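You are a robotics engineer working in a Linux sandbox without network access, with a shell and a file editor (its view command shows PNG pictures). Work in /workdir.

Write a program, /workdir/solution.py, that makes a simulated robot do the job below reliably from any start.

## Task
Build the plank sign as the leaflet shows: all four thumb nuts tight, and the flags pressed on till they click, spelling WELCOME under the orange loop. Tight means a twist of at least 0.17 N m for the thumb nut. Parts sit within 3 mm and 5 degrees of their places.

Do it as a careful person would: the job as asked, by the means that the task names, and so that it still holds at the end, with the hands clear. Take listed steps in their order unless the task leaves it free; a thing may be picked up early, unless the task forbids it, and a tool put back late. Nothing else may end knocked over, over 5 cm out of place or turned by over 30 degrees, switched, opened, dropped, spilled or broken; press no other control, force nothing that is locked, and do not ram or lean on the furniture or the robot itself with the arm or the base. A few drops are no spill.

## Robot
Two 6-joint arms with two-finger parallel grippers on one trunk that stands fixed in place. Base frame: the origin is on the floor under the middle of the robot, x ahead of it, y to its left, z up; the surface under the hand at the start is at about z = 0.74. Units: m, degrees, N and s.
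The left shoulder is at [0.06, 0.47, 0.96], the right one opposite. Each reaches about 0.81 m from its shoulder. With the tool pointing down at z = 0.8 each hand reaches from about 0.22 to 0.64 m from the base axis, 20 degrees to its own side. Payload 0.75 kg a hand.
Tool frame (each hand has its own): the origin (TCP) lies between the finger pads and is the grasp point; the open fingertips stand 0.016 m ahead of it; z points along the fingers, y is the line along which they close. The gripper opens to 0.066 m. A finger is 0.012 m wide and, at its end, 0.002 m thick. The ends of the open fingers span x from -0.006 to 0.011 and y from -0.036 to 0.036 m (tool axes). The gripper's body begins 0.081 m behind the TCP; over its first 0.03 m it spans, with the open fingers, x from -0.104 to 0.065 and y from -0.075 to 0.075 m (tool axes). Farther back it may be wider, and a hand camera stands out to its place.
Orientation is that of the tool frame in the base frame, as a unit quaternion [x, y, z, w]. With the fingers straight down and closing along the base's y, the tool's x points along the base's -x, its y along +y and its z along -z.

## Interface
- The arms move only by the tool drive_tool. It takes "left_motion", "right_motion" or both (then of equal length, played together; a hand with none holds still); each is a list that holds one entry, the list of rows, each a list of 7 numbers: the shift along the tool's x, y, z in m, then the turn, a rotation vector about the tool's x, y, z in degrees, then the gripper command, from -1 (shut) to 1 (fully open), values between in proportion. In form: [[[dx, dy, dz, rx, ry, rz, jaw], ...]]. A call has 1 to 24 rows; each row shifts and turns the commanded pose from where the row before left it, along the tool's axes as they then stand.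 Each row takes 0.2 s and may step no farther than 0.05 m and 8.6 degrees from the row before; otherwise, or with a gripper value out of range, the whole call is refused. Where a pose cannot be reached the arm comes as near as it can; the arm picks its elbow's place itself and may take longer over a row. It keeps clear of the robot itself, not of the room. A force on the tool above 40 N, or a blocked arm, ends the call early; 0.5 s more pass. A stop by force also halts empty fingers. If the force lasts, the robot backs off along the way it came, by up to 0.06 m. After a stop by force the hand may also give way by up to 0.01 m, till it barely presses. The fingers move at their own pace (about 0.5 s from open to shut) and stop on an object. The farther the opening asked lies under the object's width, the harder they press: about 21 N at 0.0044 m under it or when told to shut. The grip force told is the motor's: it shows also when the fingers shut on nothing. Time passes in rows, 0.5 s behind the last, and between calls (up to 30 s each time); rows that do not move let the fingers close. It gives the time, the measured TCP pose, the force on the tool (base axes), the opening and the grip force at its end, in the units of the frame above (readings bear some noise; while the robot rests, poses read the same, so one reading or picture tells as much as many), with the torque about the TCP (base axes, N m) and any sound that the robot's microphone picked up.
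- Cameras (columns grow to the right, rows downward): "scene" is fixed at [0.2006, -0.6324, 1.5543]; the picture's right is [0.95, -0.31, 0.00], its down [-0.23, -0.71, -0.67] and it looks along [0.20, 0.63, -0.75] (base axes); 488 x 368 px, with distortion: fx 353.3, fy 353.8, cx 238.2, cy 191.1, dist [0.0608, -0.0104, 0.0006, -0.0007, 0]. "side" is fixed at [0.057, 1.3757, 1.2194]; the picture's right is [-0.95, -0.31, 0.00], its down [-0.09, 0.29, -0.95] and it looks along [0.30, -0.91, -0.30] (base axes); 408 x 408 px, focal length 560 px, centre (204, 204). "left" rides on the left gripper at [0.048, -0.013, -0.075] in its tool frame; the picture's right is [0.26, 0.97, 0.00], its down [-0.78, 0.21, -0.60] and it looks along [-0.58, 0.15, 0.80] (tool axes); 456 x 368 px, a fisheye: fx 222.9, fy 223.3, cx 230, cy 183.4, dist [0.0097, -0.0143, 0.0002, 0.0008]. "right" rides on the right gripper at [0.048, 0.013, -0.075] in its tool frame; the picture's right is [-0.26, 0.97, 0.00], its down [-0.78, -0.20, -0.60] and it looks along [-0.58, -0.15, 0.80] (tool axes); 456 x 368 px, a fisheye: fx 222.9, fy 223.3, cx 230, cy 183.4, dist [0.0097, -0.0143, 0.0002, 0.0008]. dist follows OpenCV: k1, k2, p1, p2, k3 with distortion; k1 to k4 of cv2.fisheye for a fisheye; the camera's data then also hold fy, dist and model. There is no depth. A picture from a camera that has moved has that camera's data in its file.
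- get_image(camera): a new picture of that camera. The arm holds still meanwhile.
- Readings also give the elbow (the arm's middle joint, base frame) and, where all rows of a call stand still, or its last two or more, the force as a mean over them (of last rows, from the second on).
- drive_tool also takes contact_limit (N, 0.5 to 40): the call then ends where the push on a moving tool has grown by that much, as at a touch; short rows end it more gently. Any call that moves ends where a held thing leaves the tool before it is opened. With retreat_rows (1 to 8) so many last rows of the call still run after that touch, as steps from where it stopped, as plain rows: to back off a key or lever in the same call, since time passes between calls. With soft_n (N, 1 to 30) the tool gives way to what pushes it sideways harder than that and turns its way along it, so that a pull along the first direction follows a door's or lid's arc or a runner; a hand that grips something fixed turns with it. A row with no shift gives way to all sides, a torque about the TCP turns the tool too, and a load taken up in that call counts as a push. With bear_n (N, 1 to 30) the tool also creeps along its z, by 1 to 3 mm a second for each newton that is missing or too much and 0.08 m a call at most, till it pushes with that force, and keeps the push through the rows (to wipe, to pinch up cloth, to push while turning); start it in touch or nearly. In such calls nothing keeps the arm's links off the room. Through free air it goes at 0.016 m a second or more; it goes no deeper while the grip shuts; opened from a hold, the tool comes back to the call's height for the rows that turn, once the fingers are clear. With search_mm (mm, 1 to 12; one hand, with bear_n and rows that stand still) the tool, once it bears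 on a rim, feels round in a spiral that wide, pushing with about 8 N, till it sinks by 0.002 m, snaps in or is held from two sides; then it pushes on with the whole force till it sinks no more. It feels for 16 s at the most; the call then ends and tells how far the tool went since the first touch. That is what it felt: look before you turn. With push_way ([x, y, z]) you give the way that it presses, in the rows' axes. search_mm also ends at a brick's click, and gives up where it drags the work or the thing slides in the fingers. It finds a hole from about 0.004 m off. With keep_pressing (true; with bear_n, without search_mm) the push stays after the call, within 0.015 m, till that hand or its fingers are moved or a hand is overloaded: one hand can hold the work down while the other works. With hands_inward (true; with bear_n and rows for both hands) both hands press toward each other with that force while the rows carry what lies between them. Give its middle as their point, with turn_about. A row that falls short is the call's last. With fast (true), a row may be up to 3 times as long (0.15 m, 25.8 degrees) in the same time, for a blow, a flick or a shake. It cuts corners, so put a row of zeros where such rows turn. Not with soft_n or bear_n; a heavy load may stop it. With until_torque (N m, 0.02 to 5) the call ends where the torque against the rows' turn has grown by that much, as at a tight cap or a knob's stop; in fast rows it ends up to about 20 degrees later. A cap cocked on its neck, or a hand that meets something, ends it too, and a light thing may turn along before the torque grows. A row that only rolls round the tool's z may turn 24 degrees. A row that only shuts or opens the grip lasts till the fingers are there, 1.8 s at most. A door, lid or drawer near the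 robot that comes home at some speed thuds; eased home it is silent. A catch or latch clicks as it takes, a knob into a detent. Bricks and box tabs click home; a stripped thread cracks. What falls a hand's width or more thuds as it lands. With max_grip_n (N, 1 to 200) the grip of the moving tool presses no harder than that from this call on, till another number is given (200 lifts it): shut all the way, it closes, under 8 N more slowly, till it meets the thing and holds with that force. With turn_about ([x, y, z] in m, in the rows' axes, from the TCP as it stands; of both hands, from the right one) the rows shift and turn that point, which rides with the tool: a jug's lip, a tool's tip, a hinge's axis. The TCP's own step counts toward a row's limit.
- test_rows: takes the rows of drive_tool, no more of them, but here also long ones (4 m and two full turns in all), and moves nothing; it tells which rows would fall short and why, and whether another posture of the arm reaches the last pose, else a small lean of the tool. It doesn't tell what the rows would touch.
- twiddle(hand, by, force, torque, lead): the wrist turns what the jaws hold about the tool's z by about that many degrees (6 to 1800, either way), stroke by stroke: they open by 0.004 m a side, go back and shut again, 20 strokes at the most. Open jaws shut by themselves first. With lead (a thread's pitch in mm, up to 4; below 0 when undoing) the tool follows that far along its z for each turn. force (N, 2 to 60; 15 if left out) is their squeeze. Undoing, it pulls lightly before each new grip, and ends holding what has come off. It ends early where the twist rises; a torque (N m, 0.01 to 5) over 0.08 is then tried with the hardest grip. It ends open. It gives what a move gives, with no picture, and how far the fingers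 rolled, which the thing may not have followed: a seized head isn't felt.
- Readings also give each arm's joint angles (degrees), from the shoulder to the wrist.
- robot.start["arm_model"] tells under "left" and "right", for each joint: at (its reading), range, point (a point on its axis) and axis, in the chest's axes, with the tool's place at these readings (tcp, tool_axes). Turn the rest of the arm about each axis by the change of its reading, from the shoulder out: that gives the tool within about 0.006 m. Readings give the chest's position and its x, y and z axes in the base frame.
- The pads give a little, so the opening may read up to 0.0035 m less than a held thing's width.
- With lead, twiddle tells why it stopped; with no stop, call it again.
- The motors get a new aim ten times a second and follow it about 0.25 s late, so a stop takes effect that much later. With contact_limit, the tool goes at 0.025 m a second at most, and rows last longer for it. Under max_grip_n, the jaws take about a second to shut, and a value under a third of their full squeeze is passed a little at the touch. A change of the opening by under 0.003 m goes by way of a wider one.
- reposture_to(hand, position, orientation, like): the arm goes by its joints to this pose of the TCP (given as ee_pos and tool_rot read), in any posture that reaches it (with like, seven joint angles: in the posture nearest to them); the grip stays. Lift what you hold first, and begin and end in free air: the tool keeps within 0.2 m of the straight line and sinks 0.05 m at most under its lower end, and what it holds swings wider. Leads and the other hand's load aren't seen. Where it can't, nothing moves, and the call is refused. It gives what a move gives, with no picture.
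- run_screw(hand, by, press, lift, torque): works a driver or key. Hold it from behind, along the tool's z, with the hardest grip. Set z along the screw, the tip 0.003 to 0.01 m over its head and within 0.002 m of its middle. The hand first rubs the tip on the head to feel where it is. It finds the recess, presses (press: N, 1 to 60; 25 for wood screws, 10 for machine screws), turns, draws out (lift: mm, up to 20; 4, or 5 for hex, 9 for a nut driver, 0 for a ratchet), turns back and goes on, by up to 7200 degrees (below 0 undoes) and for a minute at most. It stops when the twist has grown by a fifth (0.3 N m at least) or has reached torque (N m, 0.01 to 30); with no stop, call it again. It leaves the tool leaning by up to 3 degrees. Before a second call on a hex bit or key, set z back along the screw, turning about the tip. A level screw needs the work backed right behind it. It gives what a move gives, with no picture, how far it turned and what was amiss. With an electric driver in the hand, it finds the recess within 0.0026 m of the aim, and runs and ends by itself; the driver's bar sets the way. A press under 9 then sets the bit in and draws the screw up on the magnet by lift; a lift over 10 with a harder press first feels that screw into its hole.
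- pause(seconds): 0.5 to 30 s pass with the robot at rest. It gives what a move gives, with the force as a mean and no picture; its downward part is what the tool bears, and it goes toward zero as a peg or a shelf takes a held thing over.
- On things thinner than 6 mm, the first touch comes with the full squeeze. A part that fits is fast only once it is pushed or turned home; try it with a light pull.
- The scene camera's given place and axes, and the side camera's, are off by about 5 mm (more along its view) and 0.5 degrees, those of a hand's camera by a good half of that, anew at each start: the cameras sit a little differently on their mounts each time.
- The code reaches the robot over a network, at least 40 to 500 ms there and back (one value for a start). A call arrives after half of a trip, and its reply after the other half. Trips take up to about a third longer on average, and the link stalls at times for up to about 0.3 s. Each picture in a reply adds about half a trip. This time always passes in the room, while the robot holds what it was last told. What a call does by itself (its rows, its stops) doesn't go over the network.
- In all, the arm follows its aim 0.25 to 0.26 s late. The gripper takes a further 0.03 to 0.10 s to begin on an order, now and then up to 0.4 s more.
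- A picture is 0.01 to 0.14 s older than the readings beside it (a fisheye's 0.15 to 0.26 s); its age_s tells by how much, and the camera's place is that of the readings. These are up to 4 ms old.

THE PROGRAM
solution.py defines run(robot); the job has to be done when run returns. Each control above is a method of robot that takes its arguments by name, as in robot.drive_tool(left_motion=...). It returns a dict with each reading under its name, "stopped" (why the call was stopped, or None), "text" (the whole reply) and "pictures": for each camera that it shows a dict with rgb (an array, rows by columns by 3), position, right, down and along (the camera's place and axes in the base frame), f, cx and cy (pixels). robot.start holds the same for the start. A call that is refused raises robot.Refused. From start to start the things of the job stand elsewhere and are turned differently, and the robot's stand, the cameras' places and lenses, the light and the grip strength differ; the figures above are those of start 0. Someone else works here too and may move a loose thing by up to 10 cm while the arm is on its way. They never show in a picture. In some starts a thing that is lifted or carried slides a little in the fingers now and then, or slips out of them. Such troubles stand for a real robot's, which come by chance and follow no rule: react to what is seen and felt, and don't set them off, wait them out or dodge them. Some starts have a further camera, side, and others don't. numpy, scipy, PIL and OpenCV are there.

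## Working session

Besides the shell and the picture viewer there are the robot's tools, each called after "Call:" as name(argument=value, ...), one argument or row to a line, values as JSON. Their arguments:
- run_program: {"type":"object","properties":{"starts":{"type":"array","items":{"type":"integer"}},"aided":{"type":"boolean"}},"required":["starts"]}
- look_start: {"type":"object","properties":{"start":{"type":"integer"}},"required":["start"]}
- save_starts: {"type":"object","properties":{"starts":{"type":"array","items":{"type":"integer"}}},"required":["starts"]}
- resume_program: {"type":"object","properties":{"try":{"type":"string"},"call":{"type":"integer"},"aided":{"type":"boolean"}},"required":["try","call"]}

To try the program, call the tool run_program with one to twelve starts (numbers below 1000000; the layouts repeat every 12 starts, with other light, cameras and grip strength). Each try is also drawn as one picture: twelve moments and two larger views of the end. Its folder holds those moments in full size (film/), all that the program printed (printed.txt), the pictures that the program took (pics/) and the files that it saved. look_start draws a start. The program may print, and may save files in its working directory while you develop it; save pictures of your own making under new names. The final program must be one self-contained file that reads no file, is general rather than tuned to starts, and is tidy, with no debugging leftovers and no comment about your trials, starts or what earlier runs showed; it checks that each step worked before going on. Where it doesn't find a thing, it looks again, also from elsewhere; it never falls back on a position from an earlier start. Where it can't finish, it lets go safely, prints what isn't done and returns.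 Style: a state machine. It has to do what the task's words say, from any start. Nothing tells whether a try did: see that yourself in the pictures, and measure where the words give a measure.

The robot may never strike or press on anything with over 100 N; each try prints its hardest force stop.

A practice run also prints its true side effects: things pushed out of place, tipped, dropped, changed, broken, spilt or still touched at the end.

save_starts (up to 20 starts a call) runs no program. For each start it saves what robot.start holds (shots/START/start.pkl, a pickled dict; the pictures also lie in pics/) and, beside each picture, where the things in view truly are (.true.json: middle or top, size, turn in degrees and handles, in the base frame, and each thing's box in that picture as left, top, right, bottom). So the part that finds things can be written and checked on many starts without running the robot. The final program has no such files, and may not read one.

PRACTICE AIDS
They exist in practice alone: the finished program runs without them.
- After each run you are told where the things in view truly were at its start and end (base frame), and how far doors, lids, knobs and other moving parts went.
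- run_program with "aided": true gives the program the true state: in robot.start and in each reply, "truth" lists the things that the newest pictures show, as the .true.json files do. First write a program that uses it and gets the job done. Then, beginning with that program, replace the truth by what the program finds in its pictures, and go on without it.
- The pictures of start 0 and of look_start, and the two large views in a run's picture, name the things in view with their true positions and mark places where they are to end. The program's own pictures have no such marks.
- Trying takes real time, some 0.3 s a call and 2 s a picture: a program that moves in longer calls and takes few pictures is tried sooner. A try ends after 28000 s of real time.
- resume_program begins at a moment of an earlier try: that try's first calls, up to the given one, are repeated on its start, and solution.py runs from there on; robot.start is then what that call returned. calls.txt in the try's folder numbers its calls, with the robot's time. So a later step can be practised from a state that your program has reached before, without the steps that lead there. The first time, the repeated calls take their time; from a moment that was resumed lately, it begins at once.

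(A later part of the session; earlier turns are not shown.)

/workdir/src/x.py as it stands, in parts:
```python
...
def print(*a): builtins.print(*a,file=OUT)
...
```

View /tmp/a.png

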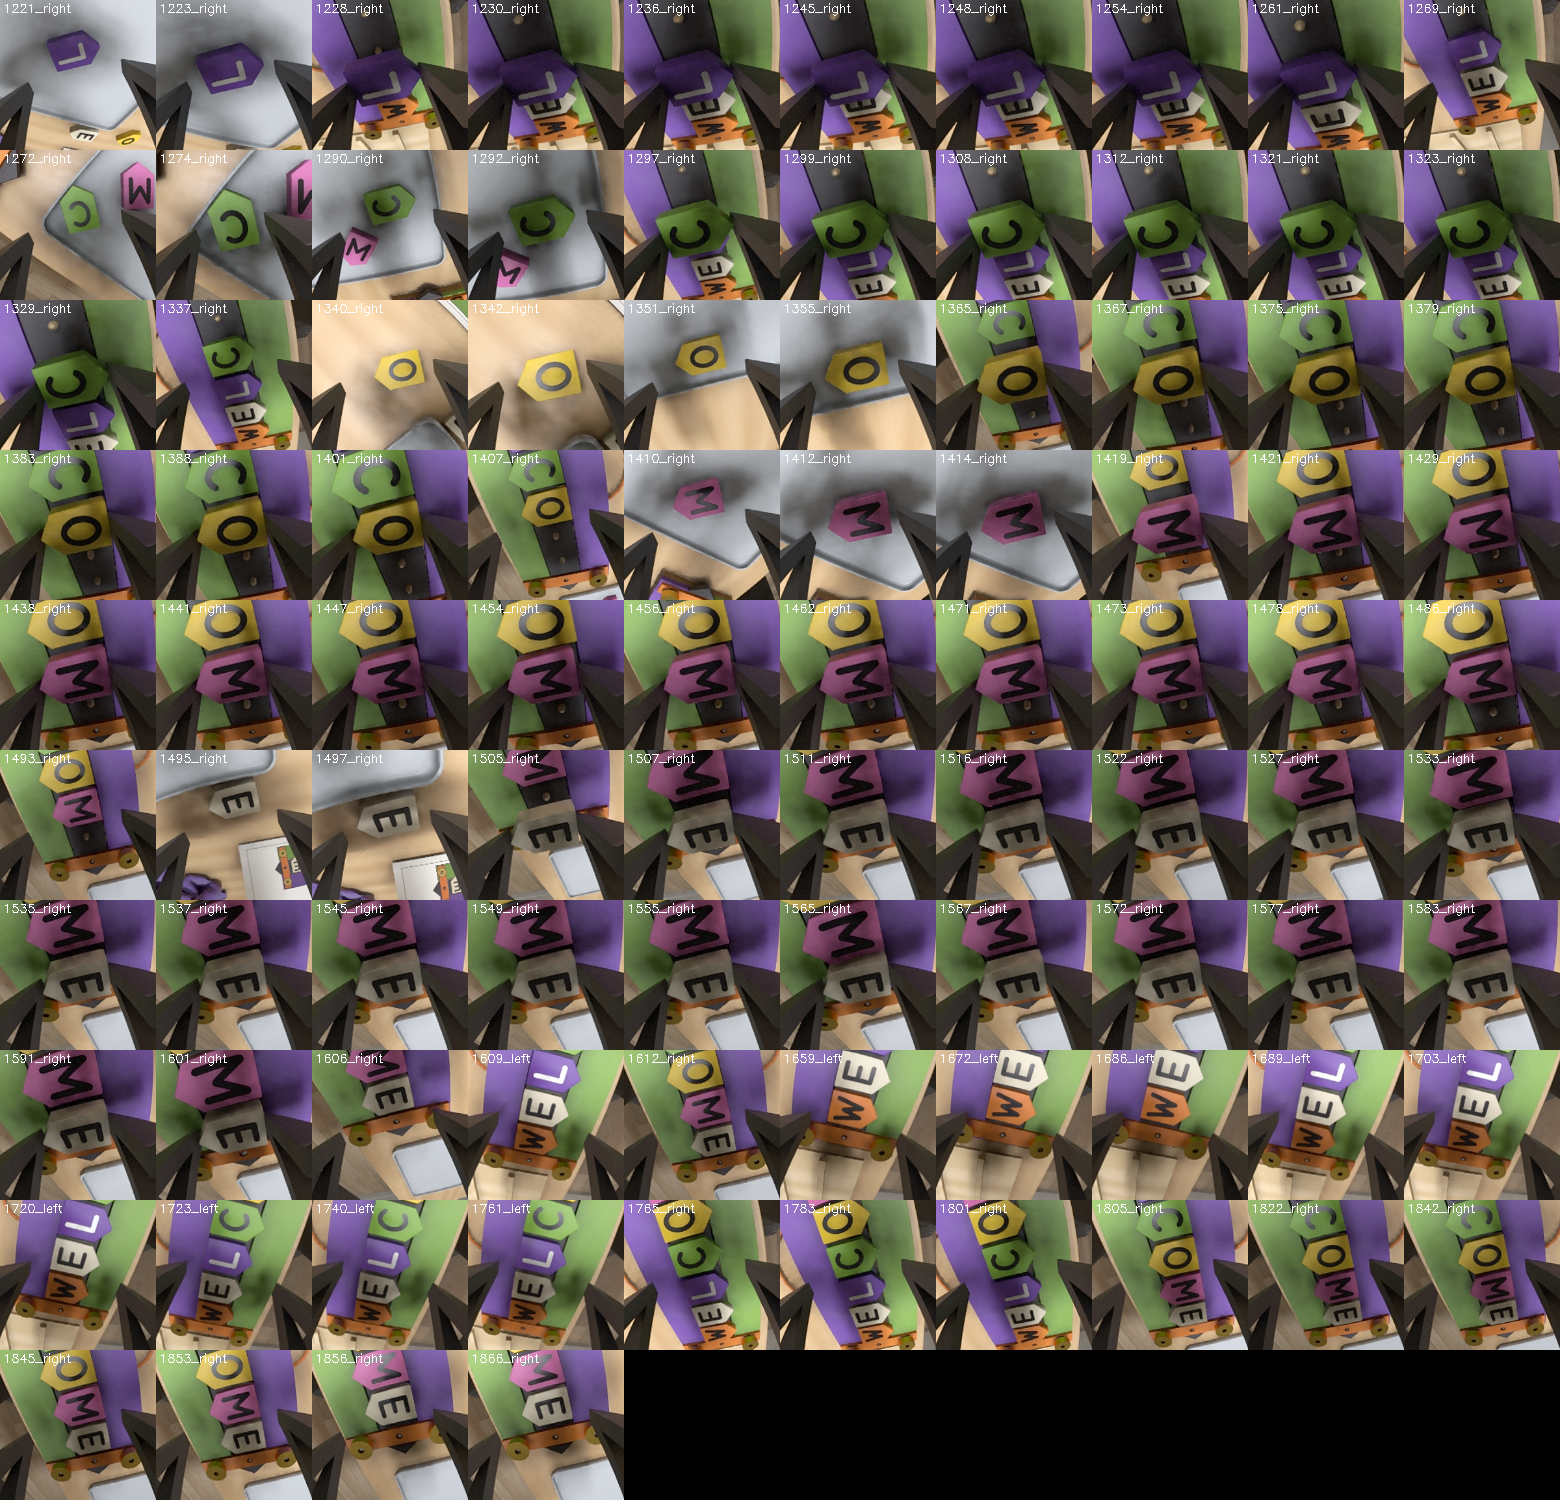

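```bash
cd /workdir; grep get_image runs/050_start109/calls.txt | tail -6; cat > solution.py <<'E'
def run(robot):
    r = robot.get_image(camera='right')
    for t in r['truth']:
        if 'flag' in t['name']:
            print(t['name'], t['centre'], t['foot_top_z'], t['tilt'])
E
```

```text
1750 3248.4 s get_image
1770 3277.4 s get_image
1773 3281.3 s get_image
1781 3293.0 s get_image
1784 3296.8 s get_image
1793 3309.7 s get_image
```

Call:
resume_program(
  try="050_start109",
  call=1773,
  aided=true,
)

```text
start 109: the program ran to its end; ended at 3282 s after 1 calls; force stops 0; side effects: none; picture: runs/051_start109/film.png
truly, at the start (base frame, m): sign backing board middle [0.481, 0.014, 0.758], turned -89.0 degrees; purple plank middle [0.454, 0.287, 0.76], turned 0.0 degrees; black plank middle [0.463, 0.355, 0.764], turned 0.0 degrees; green plank middle [0.454, 0.219, 0.76], turned 0.0 degrees; end strap middle [0.379, 0.417, 0.758], turned -90.0 degrees; end strap middle [0.539, 0.416, 0.758], turned -90.0 degrees; thumb nut middle [0.645, -0.102, 0.746], turned -152.0 degrees; thumb nut middle [0.296, 0.044, 0.746], turned 8.0 degrees; thumb nut middle [0.349, -0.314, 0.75], turned -152.0 degrees; thumb nut middle [0.413, -0.313, 0.75], turned -58.0 degrees; orange letter flag middle [0.555, -0.402, 0.75], turned -13.0 degrees; cream letter flag middle [0.486, -0.41, 0.75], turned -64.0 degrees; purple letter flag middle [0.504, -0.326, 0.75], turned -139.0 degrees; green letter flag middle [0.327, -0.238, 0.75], turned 144.0 degrees; yellow letter flag middle [0.613, -0.159, 0.746], turned -121.0 degrees; pink letter flag middle [0.309, -0.048, 0.746], turned 111.0 degrees
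truly, at the end (base frame, m): sign backing board middle [0.34, -0.002, 0.758], turned -92.0 degrees; purple plank middle [0.361, -0.002, 0.758], turned 88.0 degrees; black plank middle [0.32, -0.009, 0.762], turned -92.0 degrees; green plank middle [0.278, 0.001, 0.758], turned 88.0 degrees; end strap middle [0.314, -0.145, 0.764], turned 88.0 degrees; end strap middle [0.323, 0.141, 0.764], turned -92.0 degrees; thumb nut middle [0.357, -0.145, 0.773], turned 134.0 degrees; thumb nut middle [0.281, 0.143, 0.773], turned 136.0 degrees; thumb nut middle [0.365, 0.141, 0.773], turned -150.0 degrees; thumb nut middle [0.273, -0.143, 0.773], turned 122.0 degrees; orange letter flag middle [0.32, 0.108, 0.768], turned -93.0 degrees; cream letter flag middle [0.319, 0.072, 0.768], turned -92.0 degrees; purple letter flag middle [0.318, 0.036, 0.768], turned -92.0 degrees; green letter flag middle [0.317, 0.0, 0.768], turned -92.0 degrees; yellow letter flag middle [0.316, -0.036, 0.768], turned -92.0 degrees; pink letter flag middle [0.315, -0.072, 0.769], turned -91.0 degrees
orange letter flag [0.32, 0.108, 0.768] [0.762, 0.774] 0
cream letter flag [0.319, 0.072, 0.768] [0.762, 0.774] 0
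purple letter flag [0.318, 0.036, 0.768] [0.762, 0.774] 0
green letter flag [0.317, 0.0, 0.768] [0.762, 0.774] 0
yellow letter flag [0.316, -0.036, 0.768] [0.762, 0.774] 0
pink letter flag [0.315, -0.072, 0.769] [0.763, 0.775] 0
```

Call:
resume_program(
  try="050_start109",
  call=1793,
  aided=true,
)

```text
start 109: the program ran to its end; ended at 3310 s after 1 calls; force stops 0; side effects: none; picture: runs/052_start109/film.png
truly, at the start (base frame, m): sign backing board middle [0.481, 0.014, 0.758], turned -89.0 degrees; purple plank middle [0.454, 0.287, 0.76], turned 0.0 degrees; black plank middle [0.463, 0.355, 0.764], turned 0.0 degrees; green plank middle [0.454, 0.219, 0.76], turned 0.0 degrees; end strap middle [0.379, 0.417, 0.758], turned -90.0 degrees; end strap middle [0.539, 0.416, 0.758], turned -90.0 degrees; thumb nut middle [0.645, -0.102, 0.746], turned -152.0 degrees; thumb nut middle [0.296, 0.044, 0.746], turned 8.0 degrees; thumb nut middle [0.349, -0.314, 0.75], turned -152.0 degrees; thumb nut middle [0.413, -0.313, 0.75], turned -58.0 degrees; orange letter flag middle [0.555, -0.402, 0.75], turned -13.0 degrees; cream letter flag middle [0.486, -0.41, 0.75], turned -64.0 degrees; purple letter flag middle [0.504, -0.326, 0.75], turned -139.0 degrees; green letter flag middle [0.327, -0.238, 0.75], turned 144.0 degrees; yellow letter flag middle [0.613, -0.159, 0.746], turned -121.0 degrees; pink letter flag middle [0.309, -0.048, 0.746], turned 111.0 degrees
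truly, at the end (base frame, m): sign backing board middle [0.34, -0.002, 0.758], turned -92.0 degrees; purple plank middle [0.361, -0.002, 0.758], turned 88.0 degrees; black plank middle [0.32, -0.009, 0.762], turned -92.0 degrees; green plank middle [0.278, 0.001, 0.758], turned 88.0 degrees; end strap middle [0.314, -0.145, 0.764], turned 88.0 degrees; end strap middle [0.323, 0.141, 0.764], turned -92.0 degrees; thumb nut middle [0.357, -0.145, 0.773], turned 134.0 degrees; thumb nut middle [0.281, 0.143, 0.773], turned 136.0 degrees; thumb nut middle [0.365, 0.141, 0.773], turned -150.0 degrees; thumb nut middle [0.273, -0.143, 0.773], turned 122.0 degrees; orange letter flag middle [0.32, 0.108, 0.768], turned -93.0 degrees; cream letter flag middle [0.319, 0.072, 0.768], turned -92.0 degrees; purple letter flag middle [0.318, 0.036, 0.768], turned -92.0 degrees; green letter flag middle [0.317, 0.0, 0.768], turned -92.0 degrees; yellow letter flag middle [0.316, -0.036, 0.768], turned -92.0 degrees; pink letter flag middle [0.315, -0.072, 0.768], turned -91.0 degrees
orange letter flag [0.32, 0.108, 0.768] [0.762, 0.774] 0
cream letter flag [0.319, 0.072, 0.768] [0.762, 0.774] 0
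purple letter flag [0.318, 0.036, 0.768] [0.762, 0.774] 0
green letter flag [0.317, 0.0, 0.768] [0.762, 0.774] 0
yellow letter flag [0.316, -0.036, 0.768] [0.762, 0.774] 0
pink letter flag [0.315, -0.072, 0.768] [0.762, 0.774] 0
```

```bash
cd /workdir; cp old/solution_049.py solution.py; cmp solution.py runs/050_start114/solution.py && echo restored
```

```text
restored
```

```bash
cd /workdir && cmp solution.py old/solution_049.py && echo identical && python3 -m py_compile solution.py && echo compiles && wc -l solution.py
```

```text
identical
compiles
2267 solution.py
```

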